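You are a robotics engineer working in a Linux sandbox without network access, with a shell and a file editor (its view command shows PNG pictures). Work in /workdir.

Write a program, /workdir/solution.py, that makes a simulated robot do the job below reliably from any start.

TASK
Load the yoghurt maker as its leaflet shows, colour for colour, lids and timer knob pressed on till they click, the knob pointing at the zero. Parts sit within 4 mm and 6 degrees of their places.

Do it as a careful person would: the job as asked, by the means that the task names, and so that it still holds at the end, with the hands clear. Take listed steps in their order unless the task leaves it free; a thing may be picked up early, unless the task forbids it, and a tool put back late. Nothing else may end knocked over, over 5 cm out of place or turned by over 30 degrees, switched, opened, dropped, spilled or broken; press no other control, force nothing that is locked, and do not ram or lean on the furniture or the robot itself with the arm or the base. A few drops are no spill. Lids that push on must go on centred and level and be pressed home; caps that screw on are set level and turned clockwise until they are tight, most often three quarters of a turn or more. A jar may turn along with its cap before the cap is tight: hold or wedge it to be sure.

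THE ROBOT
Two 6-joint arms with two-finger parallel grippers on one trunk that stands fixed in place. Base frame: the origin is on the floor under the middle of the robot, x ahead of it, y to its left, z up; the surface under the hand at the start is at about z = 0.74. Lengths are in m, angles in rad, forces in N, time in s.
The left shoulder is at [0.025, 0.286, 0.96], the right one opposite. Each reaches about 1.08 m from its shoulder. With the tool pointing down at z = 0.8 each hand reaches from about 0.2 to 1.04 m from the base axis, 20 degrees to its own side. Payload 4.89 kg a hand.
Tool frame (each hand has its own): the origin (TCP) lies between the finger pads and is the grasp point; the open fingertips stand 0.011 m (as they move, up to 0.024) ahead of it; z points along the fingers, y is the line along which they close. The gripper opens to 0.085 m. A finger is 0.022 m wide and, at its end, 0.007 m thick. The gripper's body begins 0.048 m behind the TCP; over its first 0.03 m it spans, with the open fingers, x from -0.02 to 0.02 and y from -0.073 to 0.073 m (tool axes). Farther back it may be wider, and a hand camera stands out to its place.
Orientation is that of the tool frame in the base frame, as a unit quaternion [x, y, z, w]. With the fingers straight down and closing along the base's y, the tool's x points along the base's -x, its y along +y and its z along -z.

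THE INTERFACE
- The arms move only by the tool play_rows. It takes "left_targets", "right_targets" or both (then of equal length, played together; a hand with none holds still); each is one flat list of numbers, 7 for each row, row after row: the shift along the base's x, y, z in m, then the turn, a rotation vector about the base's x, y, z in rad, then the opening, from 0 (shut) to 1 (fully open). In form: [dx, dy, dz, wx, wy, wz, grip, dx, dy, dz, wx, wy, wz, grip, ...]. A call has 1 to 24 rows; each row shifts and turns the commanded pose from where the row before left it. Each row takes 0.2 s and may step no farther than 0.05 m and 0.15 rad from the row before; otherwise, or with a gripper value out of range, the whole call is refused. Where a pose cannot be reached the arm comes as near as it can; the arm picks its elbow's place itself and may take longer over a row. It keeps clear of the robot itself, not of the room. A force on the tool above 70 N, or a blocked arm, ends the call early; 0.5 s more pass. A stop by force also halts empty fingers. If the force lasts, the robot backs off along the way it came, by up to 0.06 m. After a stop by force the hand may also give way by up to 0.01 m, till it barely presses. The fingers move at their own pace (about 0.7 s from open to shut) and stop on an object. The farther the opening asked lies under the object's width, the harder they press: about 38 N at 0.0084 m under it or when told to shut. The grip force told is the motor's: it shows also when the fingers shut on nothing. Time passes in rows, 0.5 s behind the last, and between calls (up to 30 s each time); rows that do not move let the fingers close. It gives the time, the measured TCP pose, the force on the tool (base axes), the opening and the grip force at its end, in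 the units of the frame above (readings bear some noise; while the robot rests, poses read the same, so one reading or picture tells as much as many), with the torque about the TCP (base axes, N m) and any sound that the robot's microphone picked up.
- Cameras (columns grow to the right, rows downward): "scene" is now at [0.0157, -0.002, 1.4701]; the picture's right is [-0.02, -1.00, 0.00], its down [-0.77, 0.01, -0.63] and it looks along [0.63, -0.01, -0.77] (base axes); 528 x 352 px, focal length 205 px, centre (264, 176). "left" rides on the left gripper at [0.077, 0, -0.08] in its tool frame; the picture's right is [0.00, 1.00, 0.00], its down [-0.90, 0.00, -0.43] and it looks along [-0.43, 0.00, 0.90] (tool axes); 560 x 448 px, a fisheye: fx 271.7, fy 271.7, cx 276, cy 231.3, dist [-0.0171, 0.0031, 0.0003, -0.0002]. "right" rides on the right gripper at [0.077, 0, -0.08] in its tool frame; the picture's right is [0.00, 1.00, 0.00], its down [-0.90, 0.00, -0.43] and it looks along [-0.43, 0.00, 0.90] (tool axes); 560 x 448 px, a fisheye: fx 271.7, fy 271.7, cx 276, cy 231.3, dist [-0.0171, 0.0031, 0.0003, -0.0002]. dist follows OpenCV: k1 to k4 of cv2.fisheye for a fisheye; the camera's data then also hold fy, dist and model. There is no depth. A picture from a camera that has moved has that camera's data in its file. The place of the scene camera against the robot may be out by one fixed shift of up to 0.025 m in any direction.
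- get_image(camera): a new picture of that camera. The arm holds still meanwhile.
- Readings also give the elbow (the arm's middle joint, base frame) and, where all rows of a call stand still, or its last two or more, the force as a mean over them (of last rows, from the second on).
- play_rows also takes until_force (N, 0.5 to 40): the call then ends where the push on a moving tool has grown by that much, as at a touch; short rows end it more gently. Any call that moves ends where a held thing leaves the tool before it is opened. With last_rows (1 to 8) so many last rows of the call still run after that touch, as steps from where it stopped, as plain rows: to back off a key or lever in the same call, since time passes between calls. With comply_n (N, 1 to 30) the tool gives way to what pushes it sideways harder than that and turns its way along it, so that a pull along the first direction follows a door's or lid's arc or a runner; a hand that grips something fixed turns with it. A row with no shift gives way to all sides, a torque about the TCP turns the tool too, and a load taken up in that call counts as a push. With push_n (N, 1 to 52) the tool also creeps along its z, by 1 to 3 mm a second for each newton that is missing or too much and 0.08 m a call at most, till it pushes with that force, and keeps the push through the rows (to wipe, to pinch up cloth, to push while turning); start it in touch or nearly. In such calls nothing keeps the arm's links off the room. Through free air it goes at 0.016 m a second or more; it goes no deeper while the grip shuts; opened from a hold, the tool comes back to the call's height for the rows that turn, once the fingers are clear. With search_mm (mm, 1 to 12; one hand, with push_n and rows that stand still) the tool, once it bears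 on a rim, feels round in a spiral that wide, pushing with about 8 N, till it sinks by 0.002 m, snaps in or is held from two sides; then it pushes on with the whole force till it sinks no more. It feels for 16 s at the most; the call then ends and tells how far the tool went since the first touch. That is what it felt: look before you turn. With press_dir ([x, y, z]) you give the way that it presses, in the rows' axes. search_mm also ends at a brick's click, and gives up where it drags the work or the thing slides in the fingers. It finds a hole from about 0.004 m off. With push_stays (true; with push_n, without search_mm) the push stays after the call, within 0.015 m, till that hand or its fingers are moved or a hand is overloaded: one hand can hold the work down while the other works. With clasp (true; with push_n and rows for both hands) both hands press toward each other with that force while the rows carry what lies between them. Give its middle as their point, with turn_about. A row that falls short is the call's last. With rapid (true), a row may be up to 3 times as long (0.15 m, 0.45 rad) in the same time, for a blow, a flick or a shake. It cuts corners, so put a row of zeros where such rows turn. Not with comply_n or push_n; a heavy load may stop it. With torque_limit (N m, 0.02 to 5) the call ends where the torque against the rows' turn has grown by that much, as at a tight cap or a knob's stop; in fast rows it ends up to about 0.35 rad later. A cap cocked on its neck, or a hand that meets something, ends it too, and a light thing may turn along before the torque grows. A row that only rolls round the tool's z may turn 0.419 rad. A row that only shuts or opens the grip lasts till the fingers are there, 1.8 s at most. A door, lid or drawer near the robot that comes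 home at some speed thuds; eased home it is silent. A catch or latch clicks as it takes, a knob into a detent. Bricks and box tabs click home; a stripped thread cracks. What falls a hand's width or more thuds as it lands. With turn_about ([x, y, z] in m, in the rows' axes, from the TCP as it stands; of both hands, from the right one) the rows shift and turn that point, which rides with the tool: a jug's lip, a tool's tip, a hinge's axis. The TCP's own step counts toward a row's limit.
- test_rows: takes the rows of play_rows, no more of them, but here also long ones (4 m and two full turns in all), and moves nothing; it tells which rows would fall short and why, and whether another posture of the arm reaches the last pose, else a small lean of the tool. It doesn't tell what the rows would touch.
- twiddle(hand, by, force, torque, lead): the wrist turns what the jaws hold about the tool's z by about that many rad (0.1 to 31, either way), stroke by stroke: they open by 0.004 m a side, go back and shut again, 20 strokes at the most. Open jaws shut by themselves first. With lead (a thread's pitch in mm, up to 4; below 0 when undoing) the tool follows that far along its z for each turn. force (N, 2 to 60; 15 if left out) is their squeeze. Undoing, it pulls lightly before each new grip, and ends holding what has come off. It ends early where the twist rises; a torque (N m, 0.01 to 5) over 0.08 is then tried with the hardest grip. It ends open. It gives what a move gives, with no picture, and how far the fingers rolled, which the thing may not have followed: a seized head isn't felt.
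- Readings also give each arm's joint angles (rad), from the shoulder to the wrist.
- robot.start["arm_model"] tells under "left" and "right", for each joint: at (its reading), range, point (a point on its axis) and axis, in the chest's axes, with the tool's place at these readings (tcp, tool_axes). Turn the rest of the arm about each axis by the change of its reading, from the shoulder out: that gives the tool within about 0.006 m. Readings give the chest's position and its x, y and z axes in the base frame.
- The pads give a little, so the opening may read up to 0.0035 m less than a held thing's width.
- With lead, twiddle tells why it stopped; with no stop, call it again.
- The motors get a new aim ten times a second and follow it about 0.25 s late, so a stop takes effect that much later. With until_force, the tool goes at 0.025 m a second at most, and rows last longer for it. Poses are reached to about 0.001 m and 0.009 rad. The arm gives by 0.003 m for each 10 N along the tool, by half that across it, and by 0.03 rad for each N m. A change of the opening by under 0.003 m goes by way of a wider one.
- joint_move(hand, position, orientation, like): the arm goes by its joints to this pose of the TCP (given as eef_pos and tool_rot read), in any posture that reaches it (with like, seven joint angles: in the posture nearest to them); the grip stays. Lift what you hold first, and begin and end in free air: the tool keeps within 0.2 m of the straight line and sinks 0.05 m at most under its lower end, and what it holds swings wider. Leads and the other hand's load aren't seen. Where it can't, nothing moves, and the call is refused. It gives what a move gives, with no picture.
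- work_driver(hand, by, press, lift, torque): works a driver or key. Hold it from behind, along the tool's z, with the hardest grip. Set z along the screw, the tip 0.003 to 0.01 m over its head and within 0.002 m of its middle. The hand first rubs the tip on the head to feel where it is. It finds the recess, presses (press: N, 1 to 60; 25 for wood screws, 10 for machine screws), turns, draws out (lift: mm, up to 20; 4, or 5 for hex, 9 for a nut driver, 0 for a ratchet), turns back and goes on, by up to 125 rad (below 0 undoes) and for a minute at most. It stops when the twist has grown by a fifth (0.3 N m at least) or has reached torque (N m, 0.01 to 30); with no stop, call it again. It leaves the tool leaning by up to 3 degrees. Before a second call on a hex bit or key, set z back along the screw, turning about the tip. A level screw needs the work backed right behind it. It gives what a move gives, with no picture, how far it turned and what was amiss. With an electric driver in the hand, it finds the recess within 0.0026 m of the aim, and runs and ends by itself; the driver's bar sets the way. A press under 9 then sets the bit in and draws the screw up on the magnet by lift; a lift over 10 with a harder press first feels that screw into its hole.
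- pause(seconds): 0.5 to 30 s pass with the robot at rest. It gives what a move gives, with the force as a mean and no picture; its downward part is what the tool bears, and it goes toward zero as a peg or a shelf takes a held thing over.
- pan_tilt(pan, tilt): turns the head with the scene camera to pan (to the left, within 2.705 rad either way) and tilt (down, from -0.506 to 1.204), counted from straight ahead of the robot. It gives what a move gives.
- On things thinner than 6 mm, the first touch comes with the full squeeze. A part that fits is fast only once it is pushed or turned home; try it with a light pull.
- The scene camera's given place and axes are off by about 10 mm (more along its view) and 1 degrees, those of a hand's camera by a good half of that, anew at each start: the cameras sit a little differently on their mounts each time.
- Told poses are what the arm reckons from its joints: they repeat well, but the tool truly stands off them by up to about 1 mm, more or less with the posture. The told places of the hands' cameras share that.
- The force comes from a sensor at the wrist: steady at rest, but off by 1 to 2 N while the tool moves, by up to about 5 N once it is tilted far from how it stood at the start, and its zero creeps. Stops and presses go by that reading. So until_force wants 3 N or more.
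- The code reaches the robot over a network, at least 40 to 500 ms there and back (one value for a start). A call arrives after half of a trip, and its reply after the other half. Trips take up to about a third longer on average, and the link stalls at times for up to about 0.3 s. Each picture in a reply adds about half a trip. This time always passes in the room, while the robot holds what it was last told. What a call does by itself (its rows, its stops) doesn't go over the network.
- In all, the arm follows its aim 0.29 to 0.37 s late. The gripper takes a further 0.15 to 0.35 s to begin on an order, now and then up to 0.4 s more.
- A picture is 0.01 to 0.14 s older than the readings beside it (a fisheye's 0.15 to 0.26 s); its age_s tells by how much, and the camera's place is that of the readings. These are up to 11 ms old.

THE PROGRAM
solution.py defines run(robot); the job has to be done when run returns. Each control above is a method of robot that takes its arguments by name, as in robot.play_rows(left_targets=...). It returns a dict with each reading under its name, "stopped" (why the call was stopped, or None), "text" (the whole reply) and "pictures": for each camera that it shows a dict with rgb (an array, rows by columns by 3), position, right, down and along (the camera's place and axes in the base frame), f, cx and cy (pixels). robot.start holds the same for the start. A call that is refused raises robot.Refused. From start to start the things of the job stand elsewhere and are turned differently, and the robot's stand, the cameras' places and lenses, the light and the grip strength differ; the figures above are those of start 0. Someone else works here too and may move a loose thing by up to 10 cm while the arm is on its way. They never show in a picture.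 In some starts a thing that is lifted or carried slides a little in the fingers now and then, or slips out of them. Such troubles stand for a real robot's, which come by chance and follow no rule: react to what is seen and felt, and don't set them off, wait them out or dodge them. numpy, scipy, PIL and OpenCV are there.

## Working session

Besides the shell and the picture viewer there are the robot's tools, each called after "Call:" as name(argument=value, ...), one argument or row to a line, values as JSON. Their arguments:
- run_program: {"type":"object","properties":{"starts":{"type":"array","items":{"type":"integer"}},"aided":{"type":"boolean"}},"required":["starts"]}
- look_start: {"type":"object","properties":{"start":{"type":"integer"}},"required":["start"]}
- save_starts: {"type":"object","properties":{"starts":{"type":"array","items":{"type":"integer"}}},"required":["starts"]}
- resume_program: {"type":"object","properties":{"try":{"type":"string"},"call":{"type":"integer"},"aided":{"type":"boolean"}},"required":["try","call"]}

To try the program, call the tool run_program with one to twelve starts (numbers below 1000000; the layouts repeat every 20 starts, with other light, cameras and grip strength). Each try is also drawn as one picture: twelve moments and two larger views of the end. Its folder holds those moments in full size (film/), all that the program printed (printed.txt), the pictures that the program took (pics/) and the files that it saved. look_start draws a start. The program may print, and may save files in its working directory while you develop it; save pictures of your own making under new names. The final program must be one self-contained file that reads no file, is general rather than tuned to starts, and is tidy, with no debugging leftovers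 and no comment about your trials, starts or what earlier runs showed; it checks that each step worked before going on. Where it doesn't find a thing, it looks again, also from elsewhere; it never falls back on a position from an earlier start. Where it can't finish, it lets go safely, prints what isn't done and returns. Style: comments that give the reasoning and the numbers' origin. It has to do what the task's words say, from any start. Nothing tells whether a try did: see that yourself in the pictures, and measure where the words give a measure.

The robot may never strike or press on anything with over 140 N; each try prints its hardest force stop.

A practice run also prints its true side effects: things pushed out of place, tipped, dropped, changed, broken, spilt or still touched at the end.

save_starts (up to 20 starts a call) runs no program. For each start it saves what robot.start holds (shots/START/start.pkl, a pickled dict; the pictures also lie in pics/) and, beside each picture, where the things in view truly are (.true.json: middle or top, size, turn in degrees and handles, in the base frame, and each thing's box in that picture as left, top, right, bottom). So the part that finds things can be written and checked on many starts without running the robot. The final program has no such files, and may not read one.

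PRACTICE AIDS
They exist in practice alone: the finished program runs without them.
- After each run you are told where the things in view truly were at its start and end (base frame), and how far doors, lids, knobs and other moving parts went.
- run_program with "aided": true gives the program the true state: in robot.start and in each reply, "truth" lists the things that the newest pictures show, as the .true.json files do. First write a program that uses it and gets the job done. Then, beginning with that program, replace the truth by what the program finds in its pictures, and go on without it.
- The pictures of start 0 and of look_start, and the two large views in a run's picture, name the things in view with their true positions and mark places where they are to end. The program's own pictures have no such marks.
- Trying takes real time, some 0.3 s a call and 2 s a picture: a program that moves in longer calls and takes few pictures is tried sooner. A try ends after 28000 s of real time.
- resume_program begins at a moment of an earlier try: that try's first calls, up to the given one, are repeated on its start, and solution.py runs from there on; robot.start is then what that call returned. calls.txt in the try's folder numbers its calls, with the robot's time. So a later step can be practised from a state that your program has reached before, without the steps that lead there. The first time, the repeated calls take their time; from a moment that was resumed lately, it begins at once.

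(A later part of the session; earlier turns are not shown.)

```bash
cd /workdir; wc sol.py; cat build.py; sed -n 1,420p sol.py
```

```text
 1299  9120 70129 sol.py
import sys
s=open('sol.py').read(); m=sys.argv[1]
if m!='final': s+=open('devtail.py').read()
for f in sys.argv[2:]: s+=open(f).read()
open('solution.py','w').write(s)
"""Load the yoghurt maker as its leaflet shows: six pots, their lids, the timer knob and the hood.

There is no depth camera, but every part has a known shape and stands on a known level, so things are found by
laying their outlines over the edges in the pictures. The maker, whose six wells make a good target, first serves
to calibrate the hand cameras. The hands then survey the table. Each part is looked at again just before it is
gripped, and once more in the fingers, together with the maker, just before it goes in. Whenever a check fails,
the robot puts down what it holds, surveys the table anew, stands up what has fallen and tries the step again.

Lengths are in m, angles in rad and forces in N, in the robot's base frame unless said otherwise.
"""
from dataclasses import dataclass, replace
from itertools import product

import cv2
import numpy as np
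from scipy.ndimage import map_coordinates, maximum_filter, maximum_filter1d
from scipy.optimize import least_squares, linear_sum_assignment
from scipy.spatial.transform import Rotation

TABLE = 0.74  # height of the table top, from the robot's description
UP = np.array([0.0, 0.0, 1.0])


class Trouble(Exception):
    """A step did not go as planned."""


def wrap(angle):
    return (angle + np.pi) % (2 * np.pi) - np.pi


def spin(yaw):
    c, s = np.cos(yaw), np.sin(yaw)
    return np.array([[c, -s, 0.0], [s, c, 0.0], [0.0, 0.0, 1.0]])


def around(yaw, span, step):
    """Angles up to span degrees to either side of yaw, step degrees apart."""
    return yaw + np.radians(np.arange(-span, span + step / 2, step))


def unit(vectors):
    return vectors / (np.linalg.norm(vectors, axis=-1, keepdims=True) + 1e-12)


def apart(a, b):
    """The level distance between two points."""
    return np.hypot(a[0] - b[0], a[1] - b[1])


# ---------------------------------------------------------------------------------------------------- the parts

# A foot's edge shows only on the camera's side (NEAR); a rounded top edge is sharp only on the other (FAR).
ALWAYS, NEAR, FAR = 0, 1, -1


def ring(radius, z, side=ALWAYS, x=0.0, y=0.0, count=48):
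    """A level circle, as rows of point, outward normal and the side from which it shows."""
    return np.array([[x + radius * np.cos(a), y + radius * np.sin(a), z, np.cos(a), np.sin(a), 0, side]
                     for a in np.linspace(0, 2 * np.pi, count, endpoint=False)])


def frame(half_x, half_y, z, side=ALWAYS, y=0.0, step=0.005):
    """A level rectangle, in the same form."""
    xs, ys = (np.linspace(-half, half, round(2 * half / step) + 2)[1:-1] for half in (half_x, half_y))
    return np.array([[t, y + k * half_y, z, 0, k, 0, side] for k in (-1, 1) for t in xs]
                    + [[k * half_x, y + t, z, k, 0, 0, side] for k in (-1, 1) for t in ys])


def contour(*profile):
    """A round body's contour, as rows of point and direction, from pairs of radius and height over its middle."""
    rows = [(0, k * radius, z, 0, 0, 1) for radius, z in profile[1:-1] for k in (-1, 1)]
    for (radius, z), k in ((profile[0], 1), (profile[-1], -1)):
        rows += [(k * radius * np.cos(a), radius * np.sin(a), z, -k * np.sin(a), np.cos(a), 0)
                 for a in around(0, 60, 30)]
    return np.array(rows)


@dataclass(frozen=True, eq=False)
class Kind:
    """A sort of thing, in its own frame, whose origin is the middle of its foot."""
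    name: str
    outline: np.ndarray  # the edges that show from above when it stands upright
    blocks: list  # rounded boxes that enclose it: x, y, half length, half width, corner radius, top
    width: float = 0.0  # between the pads
    tips: float = 0.0  # height of the fingertips over its foot when it is held
    slack: float = 0.0  # tilt from which it still drops back on its foot, going by its width and height
    tints: dict = None  # its colours, as View.tints gives them
    contour: np.ndarray = None  # what shows of it when it lies any way round

    @property
    def height(self):
        return max(block[-1] for block in self.blocks)

    @property
    def thickness(self):
        return min(self.width, self.height)


# Sizes and colours are measured on the parts. The maker's origin lies under the middle of its tray; seen from its
# console, x points to the right and y to the back. The wells run from left to right, the back row first.
WELLS = [(0.072 * column, 0.036 * row) for row in (1, -1) for column in (-1, 0, 1)]
SHAFT = (0.056, -0.114)  # the timer's
TRAY, CONSOLE, WELL_FLOOR = 0.042, 0.030, 0.020  # heights over the table

MAKER = Kind('yoghurt maker',
             np.vstack([ring(0.026, TRAY, x=x, y=y, count=36) for x, y in WELLS]
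                       + [frame(0.1116, 0.0756, TRAY), frame(0.1212, 0.025, 0.0286, y=-0.1143)]),
             [(0, -0.027, 0.122, 0.113, 0, CONSOLE), (0, 0, 0.112, 0.076, 0, TRAY)])
# A pot is held by its upper half, so that the fingertips stay above the tray when it stands in its well.
POT = Kind('pot', ring(0.020, 0.0625), [(0, 0, 0, 0, 0.025, 0.066)], width=0.050, tips=0.032, slack=0.3,
           tints={'pink': (0.30, 0.07), 'brown': (0.28, -0.11), 'white': (0.02, -0.04)},
           contour=contour((0.022, -0.029), *((0.0228, z) for z in (-0.022, -0.011, 0, 0.012)),
                           *((0.020, z) for z in (0.024, 0.027, 0.030))))
LID = Kind('lid', np.vstack([ring(0.0257, 0.0136, FAR), ring(0.0254, 0.0001, NEAR)]),
           [(0, 0, 0, 0, 0.026, 0.014)], width=0.052, tips=0.003, slack=1.15,
           tints={'red': (0.87, 0.04), 'brown': (0.23, -0.02), 'blue': (-0.29, 0.46)},
           contour=contour(*((0.0256, z) for z in (-0.007, 0, 0.007))))
# The knob's x runs along its red pointer.
KNOB = Kind('knob', np.vstack([ring(0.0154, 0.0172), ring(0.0158, 0.0005, NEAR)]),
            [(0, 0, 0, 0, 0.016, 0.018)], width=0.032, tips=0.003, slack=0.8, tints={'': (-0.05, 0.08)},
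            contour=contour(*((0.0156, z) for z in (-0.009, 0, 0.008))))
# The hood is clear, so it is known mainly by its handle, a bar along its x, by which it is also held.
HOOD = Kind('hood',
            np.vstack([frame(0.0243, 0.0075, 0.0987, step=0.002), frame(0.1156, 0.0796, 0.077, FAR, step=0.008)]),
            [(0, 0, 0.116, 0.08, 0, 0.08), (0, 0, 0.025, 0.008, 0, 0.1)], width=0.016, tips=0.084, slack=0.1,
            tints={'': (0, 0)}, contour=contour(*((0.009, z) for z in np.linspace(-0.025, 0.025, 7))))
# Room to keep out of, in the maker's frame: leaflets lean against the wall behind the parts (steps of 0.04 follow
# their slope), and the table to the right of the parts belongs to another job.
BACKDROP = Kind('leaflets', np.zeros((0, 7)),
                [(x, 0.9 + 0.5 * rise, half, 0.585, 0, rise + 0.04)
                 for x, half in ((0, 0.245), (0.8, 0.4)) for rise in np.arange(0, 0.25, 0.04)]
                + [(1.0, 0, 0.45, 0.5, 0, 0.06)])


@dataclass(frozen=True, eq=False)
class Thing:
    """An upright thing with its foot at a place."""
    kind: Kind
    at: np.ndarray
    yaw: float = 0.0
    colour: str = ''

    def __str__(self):
        return f'{self.colour} {self.kind.name}'.strip()

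    def point(self, x, y, z):
        return self.at + spin(self.yaw) @ [x, y, z]

    def local(self, point):
        return (point - self.at) @ spin(self.yaw)

    def edges(self):
        turn = spin(self.yaw).T
        return self.at + self.kind.outline[:, :3] @ turn, self.kind.outline[:, 3:6] @ turn

    def blocks(self):
        return [(*self.point(x, y, 0)[:2], self.yaw, half_x, half_y, radius, self.at[2] + top)
                for x, y, half_x, half_y, radius, top in self.kind.blocks]

    def shell(self):
        """Points round the thing's foot and top."""
        x, y, half_x, half_y, radius, top = self.kind.blocks[0]
        rims = [ring(radius, z, count=16) if radius else frame(half_x, half_y, z, step=0.012) for z in (0, top)]
        return self.point(x, y, 0) + np.vstack(rims)[:, :3] @ spin(self.yaw).T


@dataclass(frozen=True, eq=False)
class Fallen:
    """A part that does not stand upright on the table. The hood's middle and axis are those of its handle."""
    part: Thing
    middle: np.ndarray
    axis: np.ndarray

    def bulk(self):
        """An upright thing that takes up the part's room."""
        kind = self.part.kind
        if kind is HOOD:
            return Thing(HOOD, np.array([*self.middle[:2], TABLE]), np.arctan2(self.axis[1], self.axis[0]))
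        radius = np.hypot(kind.width, kind.height) / 2
        ball = replace(kind, blocks=[(0, 0, 0, 0, radius, 2 * radius)])
        return replace(self.part, kind=ball, at=self.middle - radius * UP)


def distances(points, things):
    """How far each point is beside, and how far above, each block of the things."""
    x, y, yaw, half_x, half_y, radius, top = np.array([b for t in things for b in t.blocks()]).T
    dx, dy = points[:, :1] - x, points[:, 1:2] - y
    u = np.abs(dx * np.cos(yaw) + dy * np.sin(yaw)) - half_x
    v = np.abs(dy * np.cos(yaw) - dx * np.sin(yaw)) - half_y
    beside = np.hypot(np.maximum(u, 0), np.maximum(v, 0)) + np.minimum(np.maximum(u, v), 0) - radius
    return beside, points[:, 2:3] - top


# ------------------------------------------------------------------------------------------------------- seeing

def at_pixels(image, pixels):
    column, row = np.moveaxis(np.rint(pixels).astype(int), -1, 0)
    return image[np.clip(row, 0, image.shape[0] - 1), np.clip(column, 0, image.shape[1] - 1)]


class View:
    """A picture with its camera's geometry, corrected for the camera's seat on its mount and its colour cast."""

    def __init__(self, picture, mount=np.zeros(6), cast=np.zeros(2)):
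        self.cast = cast
        self.rgb = cv2.GaussianBlur(picture['rgb'].astype(np.float32) / 255, (0, 0), 0.7)  # against the grain
        self.lab = cv2.cvtColor(self.rgb, cv2.COLOR_RGB2Lab)
        self.told_at = np.array(picture['position'], float)
        self.told_axes = Rotation.from_matrix(np.array([picture[k] for k in ('right', 'down', 'along')]).T)
        self.focal = np.array([picture['f'], picture.get('fy', picture['f'])])
        self.centre = np.array([picture['cx'], picture['cy']])
        self.fisheye = picture.get('dist')
        # The usable pixels: the picture's border and the rim of a fisheye's disc would pass for edges.
        rows, columns = self.rgb.shape[:2]
        v, u = np.mgrid[:rows, :columns]
        self.clear = np.pad(np.ones((rows - 8, columns - 8), np.uint8), 4)
        if self.fisheye is not None:
            self.clear[np.hypot(u - columns / 2, v - rows / 2) > columns / 2 - 10] = 0
        self.remount(mount)

    def remount(self, mount):
        """Move the camera from its told place by a shift and a rotation vector in its own axes."""
        self.at = self.told_at + self.told_axes.apply(mount[:3])
        self.axes = (self.told_axes * Rotation.from_rotvec(mount[3:])).as_matrix()

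    def project(self, points):
        q = (points - self.at) @ self.axes
        if self.fisheye is None:
            return q[..., :2] / np.maximum(q[..., 2:], 1e-3) * self.focal + self.centre
        off = np.hypot(q[..., 0], q[..., 1]) + 1e-12
        angle = np.arctan2(off, q[..., 2])
        # OpenCV's fisheye model, kept from folding back beyond the lens's field.
        bent = angle * np.polyval([*self.fisheye[::-1], 1], np.minimum(angle, 1.5) ** 2)
        return q[..., :2] * (bent / off)[..., None] * self.focal + self.centre

    def cover(self, points):
        """Rule out the part of the picture that a body with these corners hides."""
        hull = cv2.convexHull(self.project(points).astype(np.int32))
        cv2.fillConvexPoly(self.clear, hull, 0)
        cv2.polylines(self.clear, [hull], True, 0, 7)

    def shows(self, points, others=()):
        """Which points lie in the usable picture and are not hidden by the other things."""
        u, v = np.moveaxis(self.project(points), -1, 0)
        shown = map_coordinates(self.clear, [v, u], order=0) > 0
        if others:
            sight = (self.at - points) / (self.at[2] - points[:, 2:])
            for rise in (0.004, 0.012, 0.022, 0.033, 0.046, 0.06):  # along the line of sight, up to a pot's height
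                shown &= (np.maximum(*distances(points + rise * sight, others)) > 0.002).all(1)
        return shown

    def sample(self, image, pixels):
        return np.stack([map_coordinates(image[..., c], [pixels[..., 1], pixels[..., 0]], order=1)
                         for c in range(3)], -1)

    def tints(self, rgb):
        """The logarithms of red and of blue over green, which do not change with the brightness."""
        return np.log((rgb[..., ::2] + 0.01) / (rgb[..., 1:2] + 0.01)) - self.cast

    def likeness(self, part, pixels):
        """1 for the part's own colour, falling to 0 at about the distance between two pots' colours."""
        tints = self.tints(at_pixels(self.rgb, pixels))
        return np.maximum(1 - np.linalg.norm(tints - part.kind.tints[part.colour], axis=-1) / 0.25, 0)

    def contour_scores(self, part, middles, axes, blur, soft):
        """For many poses of the part: how well edges run along its contour, with its colour inside."""
        dy, dx = np.gradient(cv2.GaussianBlur(self.lab, (0, 0), blur), axis=(0, 1))
        field = self.clear * ((dx + 1j * dy) ** 2).sum(-1) / ((dx * dx + dy * dy).sum(-1) + soft ** 2)
        sight = self.at - middles
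        side = unit(np.cross(axes, sight))
        front = np.cross(side, axes) * np.sign((sight * axes).sum(1, keepdims=True))
        frames = np.stack([front, side, axes], 1)
        points = middles[:, None] + part.kind.contour[:, :3] @ frames
        pixels = self.project(points)
        along = (self.project(points + 1e-4 * part.kind.contour[:, 3:] @ frames) - pixels) @ [1, 1j]
        length = np.abs(along) + 1e-9
        edges = -(at_pixels(field, pixels) * along.conj() ** 2 / length).real.sum(1) / length.sum(1)
        inside = 0.65 * pixels + 0.35 * pixels.mean(1, keepdims=True)
        return edges * np.sqrt(self.likeness(part, inside).mean(1))

    def edge_map(self, grid):
        """The edges of the picture laid on a level grid, and where the grid shows.

        An edge's direction is given as a doubled angle, so that it does not matter which side is darker. Its
        strength levels off from 2 Lab units a cell, just above the grain, so that white on white counts too.
        """
        pixels = self.project(grid).astype(np.float32)
        lab = cv2.GaussianBlur(cv2.remap(self.lab, pixels, None, cv2.INTER_LINEAR), (0, 0), 0.8)
        shown = cv2.erode(cv2.remap(self.clear, pixels, None, cv2.INTER_NEAREST), np.ones((3, 3)))
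        dy, dx = np.gradient(lab, axis=(0, 1))
        weight = shown / ((dx * dx + dy * dy).sum(-1) + 2.0 ** 2)
        return np.dstack([(dx * dx - dy * dy).sum(-1) * weight, 2 * (dx * dy).sum(-1) * weight, shown])

    def find_edges(self, points, normals, reach):
        """The steepest change of colour within reach pixels across an outline: place, direction and weight."""
        pixels = self.project(points)
        along = self.project(points + 1e-4 * np.cross(normals, UP)) - pixels
        along /= np.linalg.norm(along, axis=1, keepdims=True)
        across = along[:, ::-1] * [1, -1]
        steps = np.arange(-reach - 0.75, reach + 0.76, 0.25)
        line = pixels[:, None] + across[:, None] * steps[:, None]
        profile = np.mean([self.sample(self.lab, line + k * along[:, None]) for k in (-1, 0, 1)], 0)
        # Hue counts for more than lightness, as shadows change only the latter.
        slope = np.linalg.norm((profile[:, 4:] - profile[:, :-4]) * [1, 1.5, 1.5], axis=-1)
        steepest = slope.argmax(1)
        inner = np.clip(steepest, 1, slope.shape[1] - 2)
        before, peak, after = (slope[np.arange(len(steepest)), inner + k] for k in (-1, 0, 1))
        offset = steps[2:-2][inner] + 0.125 * (before - after) / (before - 2 * peak + after - 1e-9)
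        weight = np.where(steepest == inner, np.minimum(peak / 4, 1), 0)
        return pixels + across * np.clip(offset, -reach, reach)[:, None], across, weight


def search(views, kind, middle, span, yaws=(0.0,), cell=0.002, least=0.4):
    """Places within span of middle where the kind's outline matches, best first, with scores up to 1.

    The pictures are laid on the level of each of the outline's edges; only what truly lies there adds up.
    """
    outline = kind.outline
    half, spread = int(np.hypot(*outline[:, :2].T).max() / cell) + 2, int(span / cell)
    ticks = np.arange(-half - spread, half + spread + 1) * cell
    plane = np.dstack([*np.meshgrid(ticks, ticks), np.zeros((len(ticks),) * 2)]) + middle
    scores = np.zeros((len(yaws), 2 * spread + 1, 2 * spread + 1))
    for z in set(outline[:, 2]):
        total = sum(view.edge_map(plane + z * UP) for view in views)
        edges = (total[..., :2] / np.maximum(total[..., 2:], min(2, len(views)))).astype(np.float32)
        level = outline[outline[:, 2] == z]
        for score, yaw in zip(scores, yaws):
            column, row = (np.rint(level[:, :3] @ spin(yaw).T / cell).astype(int) + half).T[:2]
            twice = 2 * (np.arctan2(level[:, 4], level[:, 3]) + yaw)
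            pattern = np.zeros((2 * half + 1, 2 * half + 1, 2), np.float32)
            np.add.at(pattern, (row, column), np.stack([np.cos(twice), np.sin(twice)], 1))
            score += cv2.matchTemplate(edges, pattern, cv2.TM_CCORR) / len(outline)
    top = scores.max(0)
    peaks = np.argwhere((top == maximum_filter(top, half)) & (top > least))
    found = [(top[r, c], Thing(kind, plane[r + half, c + half], yaws[scores[:, r, c].argmax()])) for r, c in peaks]
    return sorted(found, key=lambda item: -item[0])


def best_maker(matches):
    if not matches:
        raise Trouble('the maker is not in sight')
    return max(matches, key=lambda match: match[0])[1]


def nearest_first(views, thing):
    return sorted(views, key=lambda view: np.linalg.norm(view.at - thing.at))


class Trace:
    """The edges that one picture shows near a thing's outline."""

    def __init__(self, view, thing, reach, others=()):
        points, normals = thing.edges()
        sight = view.at - points
        distance = np.linalg.norm(sight, axis=1)
        right_side = thing.kind.outline[:, 6] * ((sight * normals).sum(1) / distance - 0.02) >= 0
        self.view, self.shown = view, right_side & view.shows(points, others)
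        # Closer than 0.18 a pixel is finer than the outlines are true, so the tolerances grow with the picture.
        self.zoom = max(1, 0.18 / np.median(distance))
        self.pixels, self.across, self.weight = view.find_edges(
            points[self.shown], normals[self.shown], reach * self.zoom)

    def misses(self, thing):
        pixels = self.view.project(thing.edges()[0][self.shown])
        return ((pixels - self.pixels) * self.across).sum(1) * self.weight / self.zoom

    def hits(self, thing):
        return self.weight[np.abs(self.misses(thing)) < 0.8 * self.weight].sum()


def agreement(traces, thing):
    """The share of the shown outline that lies within a pixel of an edge. A mere sliver proves little."""
    shown = sum(trace.shown.sum() for trace in traces)
    return sum(trace.hits(thing) for trace in traces) / max(shown, 0.2 * len(thing.kind.outline))


def fit(views, thing, free='xy', others=()):
    """The thing, moved along the free axes (r turns it) till its outline lies on the edges, and the agreement."""
    basis = np.eye(4)[['xyzr'.index(c) for c in free]] * [1e-3, 1e-3, 1e-3, 1e-2]

    def moved(change):
        step = change @ basis
        return replace(thing, at=thing.at + step[:3], yaw=thing.yaw + step[3])

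    change = np.zeros(len(free))
    for reach in (3.5, 2.5, 2):  # pixels: the first round spans a cell of the search, the later ones shed strays
        traces = [Trace(view, moved(change), reach, others) for view in views]
        change = least_squares(lambda c: np.concatenate([t.misses(moved(c)) for t in traces] + [0.1 * c]),
                               change, loss='soft_l1', f_scale=0.3).x
    return moved(change), agreement(traces, moved(change))


def locate(view, thing, span, drops=(0.0,)):
    """The thing as the picture shows it, within span of its place and lower by one of the drops."""
    yaws = around(thing.yaw, 6, 1.5) if thing.kind is HOOD else (thing.yaw,)
    free = 'xy' + 'z' * (len(drops) > 1) + 'r' * (len(yaws) > 1)
    fits = [fit([view], replace(rough, colour=thing.colour), free) for drop in drops
            for _, rough in search([view], thing.kind, thing.at - drop * UP, span, yaws, 0.001, 0.1)[:2]]
    return max(fits, key=lambda item: item[1], default=(thing, 0.0))


def calibrate(views, maker):
    """The camera's true seat on the hand, and the maker's place, from several pictures of the maker.

    A hand camera sits about 5 mm and half a degree off its told place, but a pot has only 1 mm of play in its well.
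    The error turns with the hand and the maker does not, so pictures from a hand turned many ways tell them apart.
    """
    traces = []
    for view in views:
        for _, rough in search([view], MAKER, maker.at, 0.03, around(maker.yaw, 4, 2))[:1]:
            traces.append(Trace(view, fit([view], rough, 'xyzr')[0], 2.5))
    if len(traces) < 4:
        raise Trouble('the maker shows in too few pictures')

    def apply(state):
        """The state holds the camera's shift and turn, then the maker's, in mm and mrad."""
        for view in views:
            view.remount(state[:6] * 1e-3)
        return replace(maker, at=maker.at + [*state[6:8] * 1e-3, 0], yaw=maker.yaw + state[8] * 1e-3)
```

```bash
cd /workdir; sed -n 420,860p sol.py
```

```text
        return replace(maker, at=maker.at + [*state[6:8] * 1e-3, 0], yaw=maker.yaw + state[8] * 1e-3)

    def errors(state):
        placed = apply(state)
        return np.concatenate([trace.misses(placed) for trace in traces] + [0.05 * state[:6]])

    state = np.zeros(9)
    for _ in range(3):
        state = least_squares(errors, state, loss='soft_l1', f_scale=0.3).x
        placed = apply(state)
        traces = [Trace(trace.view, placed, 2) for trace in traces]
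    if agreement(traces, placed) < 0.5:
        raise Trouble('the pictures of the maker disagree')
    return state[:6] * 1e-3, placed


def tint(views, points, others=()):
    """A surface's colour, taken from its darker half, as glare washes out the other."""
    samples = [(view, at_pixels(view.rgb, view.project(points[view.shows(points, others)]))) for view in views]
    tints = np.vstack([view.tints(rgb) for view, rgb in samples])
    brightness = np.vstack([rgb for _, rgb in samples]).sum(1)
    return np.median(tints[brightness <= np.median(brightness)], 0) if len(tints) else np.zeros(2)


def over_views(views, points, rate):
    """The mean of rate(view, chosen) over the views that show each point from above; fewer than three count less."""
    total, count = np.zeros((2, len(points)))
    for view in views:
        chosen = view.shows(points) & (apart(points.T, view.at) < 0.2)
        if chosen.any():
            total[chosen] += rate(view, chosen)
            count += chosen
    return total / np.maximum(count, 3)


def find_fallen(views, part, points, solids):
    """The part, lying any way round with its middle near one of the points, and its score.

    Poses are drawn at random where the colour fits. Round by round the best are kept and shaken, less each time,
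    while the pictures' blur is taken back.
    """
    def free(middles):
        gaps = [np.maximum(*distances(middles, [solid])).min(1) for solid in solids]
        return np.min(gaps, 0) > part.kind.thickness / 2 - 0.005

    random, points = np.random.default_rng(0), points[free(points)]
    likeness = over_views(views, points, lambda view, chosen: view.likeness(part, view.project(points[chosen])))
    middles = np.repeat(points[np.argsort(-likeness)[:3000]], 30, 0)
    axes = unit(random.normal(size=middles.shape))
    for spread, blur, soft in ((0.001, 2, 1), (0.004, 1.5, 1.5), (0.0025, 1, 2),
                               (0.0015, 0.5, 3), (0.001, 0.3, 4), (0.0005, 0.3, 4)):
        middles = middles + spread * random.normal(size=middles.shape)
        axes = unit(axes + spread / 0.025 * random.normal(size=axes.shape)) * random.choice([-1, 1], (len(axes), 1))
        scores = free(middles) * over_views(views, middles, lambda view, chosen: view.contour_scores(
            part, middles[chosen], axes[chosen], blur, soft))
        fittest = np.repeat(np.argsort(-scores)[:300], 30)
        middles, axes = middles[fittest], axes[fittest]
    # Only a pot's contour tells its top from its foot. The others are taken to lie with their tops rather up.
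    return Fallen(part, middles[0], axes[0] * (1 if part.kind is POT else np.sign(axes[0, 2]))), scores.max()


def red_bar(view, knob):
    """The direction of the red pointer on the knob's face, and how much redder than the face it is."""
    face = np.mgrid[-0.014:0.014:113j, -0.014:0.014:113j, :1].reshape(3, -1).T
    face = face[np.linalg.norm(face, axis=1) < 0.014]
    rgb = view.sample(view.rgb, view.project(knob.at + 0.0185 * UP + face))
    red = (rgb[:, 0] - rgb[:, 1]) / (rgb.sum(1) + 0.05)
    red -= np.median(red)
    strength = np.percentile(red, 98)
    weight = np.clip(red / max(strength, 1e-6) - 0.5, 0, 0.3) + 1e-9
    # The bar's long axis gives the line, whatever the error in the knob's place; its side gives the sense.
    axis = np.linalg.eigh(np.cov(face.T, aweights=weight))[1][:, -1]
    axis *= np.sign(weight @ face @ axis)
    return np.arctan2(axis[1], axis[0]), strength


def overturned(views, thing, others):
    """Whether a lid shows its hollow, or the knob its bare underside."""
    if thing.kind not in (LID, KNOB):
        return False
    rim, middle = (thing.at + ring(share * thing.kind.width / 2, thing.kind.height)[:, :3] for share in (0.77, 0.27))
    views = [view for view in nearest_first(views, thing) if view.shows(rim, others).all()][:3]
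    if not views:
        return False
    if thing.kind is KNOB:
        return max(red_bar(view, thing)[1] for view in views) < 0.05  # a pointer is 0.06 or more redder
    shades = [np.divide(*(np.median(at_pixels(view.rgb, view.project(points)).sum(1)) for points in (rim, middle)))
              for view in views]
    return np.median(shades) < 0.93  # a flat top is evenly lit; a hollow is a sixth darker by its wall


# ------------------------------------------------------------------------------------------------------- moving

OPEN = 0.085  # the gripper's full opening
HOVER = 0.89  # height of the TCP at which the fingertips, up to 0.024 below it, clear the tallest part
CLEAR = 0.022  # room kept under what is carried, which may slide down in the fingers
ROLL = 2.98  # the last joint turns 3.05 either way, by the arm's model; the rest is margin
STILL = np.zeros(6)  # a row that neither shifts nor turns


@dataclass(frozen=True, eq=False)
class Pose:
    """A pose of the hand. The fingers always close along a level line; lean tips them forward about it."""
    at: np.ndarray
    yaw: float
    lean: float = 0.0

    @property
    def axes(self):
        c, s = np.cos(self.lean), np.sin(self.lean)
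        return spin(self.yaw) @ np.array([[-c, 0, s], [0, 1, 0], [-s, 0, -c]])

    def raised(self, by):
        return replace(self, at=self.at + by * UP)

    def at_height(self, z):
        return self.raised(z - self.at[2])


def glide(start, goal, stride, turn=0.12):
    """Poses from start to goal, no more than stride and turn apart."""
    swing = abs(goal.yaw - start.yaw) + abs(goal.lean - start.lean)
    count = int(max(np.linalg.norm(goal.at - start.at) / stride, swing / turn)) + 1
    return [Pose(start.at + t * (goal.at - start.at), start.yaw + t * (goal.yaw - start.yaw),
                 start.lean + t * (goal.lean - start.lean)) for t in np.arange(1, count + 1) / count]


def fingertip(gap):
    """How far the tips stand ahead of the TCP: they swing on links, from 0.011 when open to 0.024 when shut."""
    return np.sqrt(0.0575 ** 2 - (gap / 2 - 0.0057) ** 2) - 0.033


def finger(gap, side):
    """Points on one finger in the tool frame: 18 on its pad, then those on its links and its half of the body."""
    tip, inner = fingertip(gap), gap / 2
    sections = [(0.011, inner, tip), (0.011, inner + 0.007, tip), (0.011, inner + 0.014, tip - 0.008),
                (0.011, inner + 0.014, tip - 0.022), (0.011, inner, tip - 0.038),
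                (0.014, inner + 0.018, tip - 0.038), (0.014, inner + 0.031, tip - 0.054),
                (0.02, inner + 0.033, -0.05), (0.02, inner, -0.05), (0.02, 0.073, -0.075)]
    return np.array([(k * x, side * y, z) for x, y, z in sections for k in (-1, 0, 1)])


# The gripper's housing with the camera and its bracket, as spheres in the tool frame: x, y, z and radius.
HOUSING = np.array([(0, 0, z, 0.042) for z in (-0.11, -0.15, -0.19)]
                   + [(0.082, 0, -0.098, 0.024), (0.055, 0, -0.11, 0.02), (-0.04, 0, -0.1, 0.028)])
# From the arm's model: TCP to wrist, the wrist's own link, the forearm's offset to the side, upper arm and forearm.
HAND, WRIST_LINK, OFFSET, SPAN = 0.242, 0.1, 0.134, 0.817
CAMERA_AHEAD, CAMERA_ABOVE = 0.077, 0.08  # the hand camera's place from the TCP


def holding_pose(thing, yaw, lean=0.0):
    """The hand's pose with the pads on the thing's sides."""
    # A leaning fingertip, 0.022 wide, dips with one corner, and its pad's middle stays 0.007 behind it.
    ahead = spin(yaw)[:, 0]
    tips = thing.at + (thing.kind.tips + 0.011 * abs(np.sin(lean))) * UP + 0.007 * np.sin(lean) * ahead
    return Pose(tips - fingertip(thing.kind.width) * Pose(tips, yaw, lean).axes[:, 2], yaw, lean)


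class Arm:
    """One arm with its gripper and camera."""

    def __init__(self, robot, side):
        self.robot, self.side, self.reply = robot, side, robot.start
        self.sign = 1 if side == 'left' else -1
        self.base = np.add(robot.start['chest position'], robot.start['arm_model'][side]['point'][0])
        self.rest = Pose(np.array([0.38, 0.5 * self.sign, 1.1]), 0.0)  # clear of the other arm and the head's view
        self.gap = OPEN  # the opening last asked for
        self.mount, self.cast = np.zeros(6), np.zeros(2)  # the camera's calibration
        self.load = None  # what the fingers hold, placed from the TCP
        self.clicked = False
        self.aim = self.pose.at  # the commanded place, from which the rows count

    def reading(self, name):
        return self.reply[f'{self.side}_{name}']

    @property
    def pose(self):
        _, y, z = Rotation.from_quat(self.reading('tool_rot')).as_matrix().T
        yaw = np.arctan2(-y[0], y[1])
        lean = np.arctan2(z @ spin(yaw)[:, 0], -z[2])
        return self.unwound(Pose(np.array(self.reading('eef_pos')), yaw, lean))

    def heading(self, pose):
        """The direction of the upright plane in which the arm bends."""
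        x, y, _ = pose.at - HAND * pose.axes[:, 2] - self.base
        return np.arctan2(y, x) + self.sign * np.arcsin(min(1, OFFSET / np.hypot(x, y)))

    def unwound(self, pose):
        """The pose with its yaw counted from the arm's heading, so that no turn crosses the last joint's stop."""
        heading = self.heading(pose)
        return replace(pose, yaw=heading + wrap(pose.yaw - heading))

    def within_roll(self, pose, limit=ROLL):
        for _ in range(4):  # a leaning hand changes the heading a little as it turns
            heading = self.heading(pose)
            pose = replace(pose, yaw=heading + np.clip(pose.yaw - heading, -limit, limit))
        return pose

    def posture(self, pose):
        """Reach to spare, roll to spare, and the wrist and the forearm's end as spheres."""
        heading, z = self.heading(pose), pose.axes[:, 2]
        out, side, _ = spin(heading).T
        link = np.cross(z, side)
        link /= np.linalg.norm(link)
        wrist = pose.at - HAND * z
        bend = wrist - WRIST_LINK * link
        span = np.hypot((bend - self.base) @ out, bend[2] - self.base[2])
        forearm = bend + self.sign * OFFSET * side
        centres = [wrist, bend, bend - 0.025 * link, (bend + forearm) / 2,
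                   *(forearm + share * (self.base - forearm) for share in (0, 0.1, 0.2, 0.3))]
        # The hand leans out of the arm's plane by at most 35 degrees towards the forearm and 62 away from it.
        # Farther on, the wrist nears a posture in which a small step of the hand swings the joints widely.
        fold = self.sign * z @ side
        reach = min(SPAN - span, span - 0.2, 0.2 * (0.58 - fold), 0.2 * (0.88 + fold))
        return reach, ROLL - abs(wrap(pose.yaw - heading)), np.c_[centres, [0.048] * len(centres)]

    def body(self, pose, gap, load=None):
        """All that moves with the hand, as spheres."""
        fingers = np.vstack([finger(gap, 1), finger(gap, -1)]) @ pose.axes.T + pose.at
        points = np.vstack([fingers, load.shell()]) if load else fingers
        return np.vstack([np.c_[points, np.zeros(len(points))], self.posture(pose)[2],
                          np.c_[HOUSING[:, :3] @ pose.axes.T + pose.at, HOUSING[:, 3]]])

    def headroom(self, pose):
        """How far the hand may sink before its housing or wrist comes within 12 mm of the table."""
        z, radius = self.body(pose, OPEN)[:, 2:].T
        return (z - radius)[radius > 0].min() - TABLE - 0.012

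    def hold(self, thing):
        pose = self.pose
        self.load = replace(thing, at=(thing.at - pose.at) @ spin(pose.yaw), yaw=thing.yaw - pose.yaw)

    def carried(self, pose=None):
        """The load, if any, as it stands with the hand at the pose."""
        pose = pose or self.pose
        return self.load and replace(self.load, at=pose.at + spin(pose.yaw) @ self.load.at,
                                     yaw=pose.yaw + self.load.yaw)

    def delivering(self, target, yaw, lean):
        """The hand's pose that brings the load to the target's place."""
        return Pose(target.at - spin(yaw) @ self.load.at, yaw, lean)

    def rows(self, poses):
        """The shifts and turns that lead through the poses."""
        places = [self.aim, *(pose.at for pose in poses)]
        now = Rotation.from_quat(self.reading('tool_rot')).as_matrix()
        axes = Rotation.from_matrix([now, *(pose.axes for pose in poses)])
        return np.c_[np.diff(places, axis=0), (axes[1:] * axes[:-1].inv()).as_rotvec()]

    def send(self, control, rows, **options):
        flat = [float(value) for row in rows for value in (*row, self.gap / OPEN)]
        try:
            return control(**{f'{self.side}_targets': flat}, **options)
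        except self.robot.Refused as refusal:
            raise Trouble(f'a move of the {self.side} hand was refused: {refusal}') from refusal

    def passes(self, way):
        """Whether the robot finds the way, thinned out to one call's 24 rows, in reach and clear of its body."""
        rows = self.rows(way[::-(len(way) // 24 + 1)][::-1])
        return 'every row is in reach' in self.send(self.robot.test_rows, rows)['text']

    def play(self, rows, **options):
        """Play one call's rows and tell why it was stopped, if it was."""
        self.reply = self.send(self.robot.play_rows, rows, **options)
        self.clicked |= 'snap' in self.reply['text']
        # Poses are reached to 1 mm. Within that the summed rows tell the aim better than the reading does;
        # beyond it, or after a stop, the aim has changed.
        self.aim = self.aim + np.sum(rows, 0)[:3]
        stopped, error = self.reply['stopped'], self.pose.at - self.aim
        self.aim += error * (1 if stopped or np.linalg.norm(error) > 0.0016 else 0.2)
        if np.linalg.norm(error) > 0.015 and not stopped and 'push_n' not in options:
            raise Trouble(f'the {self.side} hand fell short')
        return stopped

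    def follow(self, way, stride=0.04, **options):
        """Go through the poses in straight lines and tell why the hand was stopped, if it was."""
        corners = [self.pose, *map(self.unwound, way)]
        rows = []
        for row in self.rows([pose for a, b in zip(corners, corners[1:]) for pose in glide(a, b, stride)]):
            parts = int(np.linalg.norm(row[3:]) / 0.149) + 1  # a row may turn 0.15 at most
            rows += [row / parts] * parts
        rows.append(STILL)  # lets the arm catch up with its aim
        for first in range(0, len(rows), 24):
            if self.play(rows[first:first + 24], **options):
                return self.reply['stopped']
        return None

    def move(self, *way, **options):
        """Follow a way on which nothing should stop the hand."""
        stopped = self.follow(way, **options)
        if stopped:
            raise Trouble(f'the {self.side} hand was stopped: {stopped}')

    def grip(self, gap):
        self.gap = float(np.clip(gap, 0, OPEN))
        self.play([STILL])

    def lifted_way(self, corners, things):
        """The way through the corners, raised over each thing that it passes within 13 mm of."""
        way = [corners[0]] + [self.within_roll(p) for a, b in zip(corners, corners[1:]) for p in glide(a, b, 0.02)]
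        floor = TABLE + CLEAR - self.load.at[2] if self.load else HOVER
        heights = []
        for pose in way:
            body = self.body(pose, self.reading('finger_gap'), self.carried(pose))
            beside, above = (d - body[:, 3:] for d in distances(body, things))
            heights.append(max(floor, pose.at[2] + np.max(CLEAR - above[beside < 0.013], initial=-1)))
        heights = maximum_filter1d(heights, 3)  # up a step early and down a step late, as the arm cuts corners
        if not self.load:
            heights = np.maximum(heights, [pose.at[2] for pose in way])
        return [pose.at_height(z) for pose, z in zip(way, heights)]

    def travel(self, goal, things, over_table=None):
        """Go to the goal clear of the things. A load takes the lowest way, so that it cannot fall far."""
        start, goal = self.pose, self.unwound(goal)
        middle, line = (start.at + goal.at) / 2, goal.at - start.at
        # Besides the straight way there is one by a hub near the shoulder, where the hand has reach to turn.
        hub = self.base + (middle - self.base) * min(1, 0.6 / apart(middle, self.base))
        hub[2], lean = middle[2], np.clip(0, *sorted([start.lean, goal.lean]))
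        vias = [(), (Pose(hub, start.yaw, lean), Pose(hub, goal.yaw, lean))]
        if self.load:  # lanes to either side may lead round a tall thing instead of over it
            aside = np.cross(line, UP) / (np.hypot(*line[:2]) + 1e-9)
            lanes = [(start.at + a * line + offset * aside, start.at + b * line + offset * aside)
                     for offset in (-0.12, -0.08, -0.04, 0.04, 0.08, 0.12) for a, b in ((0, 0.6), (0.2, 0.8), (0.4, 1))]
            vias += [(replace(start, at=a), replace(goal, at=b)) for a, b in lanes if over_table(a) and over_table(b)]
        ways = [self.lifted_way([start, *via, goal], things) + [goal] for via in vias]
        spare = min(0.001, self.posture(start)[0] - 0.002)  # a hand at the end of its reach may still leave it
        lowest = min(pose.at[2] for way in ways for pose in way)
        # Each step costs its height, and 0.015 on top, so that of two low ways the shorter wins.
        for way in sorted(ways, key=lambda poses: sum(pose.at[2] - lowest + 0.015 for pose in poses)):
            if all(self.posture(pose)[0] > spare for pose in way) and self.passes(way):
                return self.move(*way, stride=0.03 if self.load else 0.045)
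        raise Trouble(f'the {self.side} hand has no clear way')

    def look(self):
        """A new picture from the hand, with its own fingers ruled out."""
        view = View(self.robot.get_image(camera=self.side)['pictures'][self.side], self.mount, self.cast)
        pose, gap = self.pose, self.reading('finger_gap')
        for side in (1, -1):
            corners = finger(gap, side)
            view.cover(corners[:18] @ pose.axes.T + pose.at)
            view.cover(np.vstack([corners[12:], [0.02, 0, -0.07]]) @ pose.axes.T + pose.at)
        return view


# ------------------------------------------------------------------------------------------------------ the job

# The leaflet's steps, as the parts' places in the maker's frame. From left to right each row gets a pink, a brown
# and a white pot, then a red, a brown and a blue lid, which overlaps its pot by 0.01; the back row comes first.
# Then the knob, pointing at the zero on its left, and last the hood, whose rim sinks round the tray.
STEPS = [Thing(kind, np.array([*well, z]), colour=colour)
         for row in (WELLS[:3], WELLS[3:])
         for kind, z in ((POT, WELL_FLOOR), (LID, WELL_FLOOR + 0.056))
         for well, colour in zip(row, ('pink', 'brown', 'white') if kind is POT else ('red', 'brown', 'blue'))]
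STEPS += [Thing(KNOB, np.array([*SHAFT, CONSOLE]), np.pi), Thing(HOOD, np.array([0, 0, WELL_FLOOR]))]
KNOB_TOLERANCE = np.radians(6)  # the task's
ATTEMPTS = 5  # at each step

# Places over the table, out from the maker to each hand's side, from which the camera sees every part from several
# directions. The second set is used when the first leaves a part missing.
VIEWPOINTS = [((0.06, -0.04), (0.24, -0.05), (0.22, 0.12), (0.04, 0.12)),
              ((0.15, 0.2), (0.32, 0.15), (0.34, 0.0), (0.15, -0.13))]
ENTRY = {POT: 0.022, LID: 0.011, KNOB: 0.012, HOOD: 0.07}  # how far each part overlaps what it goes into or onto
YAWS = np.radians(np.arange(-180, 180, 5))
LEANS = np.radians([0, 10, -10, 18, -18, -26, -34, -42, -48, -54])  # leaning, the hand reaches up to 0.14 farther
TIGHT, ROOMY = 0.008, 0.014  # the opening beyond a part's width: to let go between the pots, and to take hold
# Touches, above the 3 N that the force sensor needs: an unexpected one, the table under a part, and a part's seat.
BUMP, LANDING, SEATING = 6, 4, 5


class Job:
    """What is known of the table, and the steps that change it."""

    def __init__(self, robot):
        self.robot = robot
        self.arms = Arm(robot, 'left'), Arm(robot, 'right')
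        self.active = None  # the one arm that is over the table
        self.maker = self.backdrop = None
        self.bounds = None  # of the area where the parts were found, which is thus known to be table
        self.origin = None  # where the held part was picked up, and with what yaw
        self.loose, self.fallen, self.done, self.faults = [], [], [], []

    def place_of(self, step):
        return replace(step, at=self.maker.point(*step.at), yaw=self.maker.yaw + step.yaw)

    def things(self, *but):
        """Everything on the table, the maker and the backdrop first."""
        return [self.maker, self.backdrop, *map(self.place_of, self.done),
                *(thing for thing in self.loose if thing not in but),
                *(fallen.bulk() for fallen in self.fallen if fallen not in but)]

    def over_table(self, point):
        low, high = self.bounds
        return np.all(np.abs(self.backdrop.local(point)[:2] - (low + high) / 2) < (high - low) / 2 - 0.025)

    def use(self, arm):
        """Send the other arm to rest, so that the two never meet."""
        if self.active not in (None, arm):
            self.active.travel(self.active.rest, self.things())
        self.active = arm

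    # Finding things

    def look_from(self, arm, x, y, height, turn=0.0):
        """A picture from this place in the maker's frame, or from as near to it as the arm comes."""
        self.use(arm)
        yaw = self.maker.yaw + turn
        pose = Pose(self.maker.point(x, y, height - CAMERA_ABOVE) + CAMERA_AHEAD * spin(yaw)[:, 0], yaw)
        while arm.posture(pose)[0] < 0.015 and apart(pose.at, arm.base) > 0.5:
            pose = replace(pose, at=pose.at + 0.01 * (arm.base - pose.at) * [1, 1, 0])
        arm.travel(arm.within_roll(arm.unwound(pose), 2.8), self.things())
        return arm.look()

    def begin(self):
        """Take the hands out of the head's view and find the maker, turning the head if need be."""
        views = [View(picture) for picture in self.robot.start['pictures'].values()]
        for arm in self.arms:
            arm.move(arm.pose.at_height(arm.rest.at[2]), arm.rest)
        for pan in (0.0, 0.4, -0.4):
            self.robot.pan_tilt(pan=pan, tilt=0.885)  # down at the middle of the hands' reach
            views.append(View(self.robot.get_image(camera='scene')['pictures']['scene']))
            try:
                return self.measure_maker(views)
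            except Trouble as trouble:
                print(f'Looking again: {trouble}.')
                self.use(None)
                views = []
        raise Trouble('the maker cannot be found')

    def measure_maker(self, overviews):
        """Search all of the hands' reach for the maker, then calibrate each hand's camera on it."""
        self.maker = best_maker([match for view in overviews for match in search(
            [view], MAKER, [0.6, 0, TABLE], 0.35, np.radians(np.arange(0, 360, 4)), 0.004)])
        self.backdrop = replace(self.maker, kind=BACKDROP)
        for arm in self.arms:
            views = [self.look_from(arm, 0, -0.03, 0.32)]
            self.maker = best_maker(search(views, MAKER, self.maker.at, 0.08, around(self.maker.yaw, 8, 2)))
            views += [self.look_from(arm, *spot) for spot in (
                (0.04, 0.0, 0.24, 1.2), (0.0, -0.04, 0.24, 2.4), (-0.05, -0.02, 0.3, 1.6),
                (-0.04, 0.02, 0.24, -0.6), (0.05, -0.03, 0.28, -1.5), (0.0, 0.03, 0.24, -2.4))]
            arm.mount, self.maker = calibrate(views, self.maker)
            # The white console gives the colour cast of this camera and this light.
```

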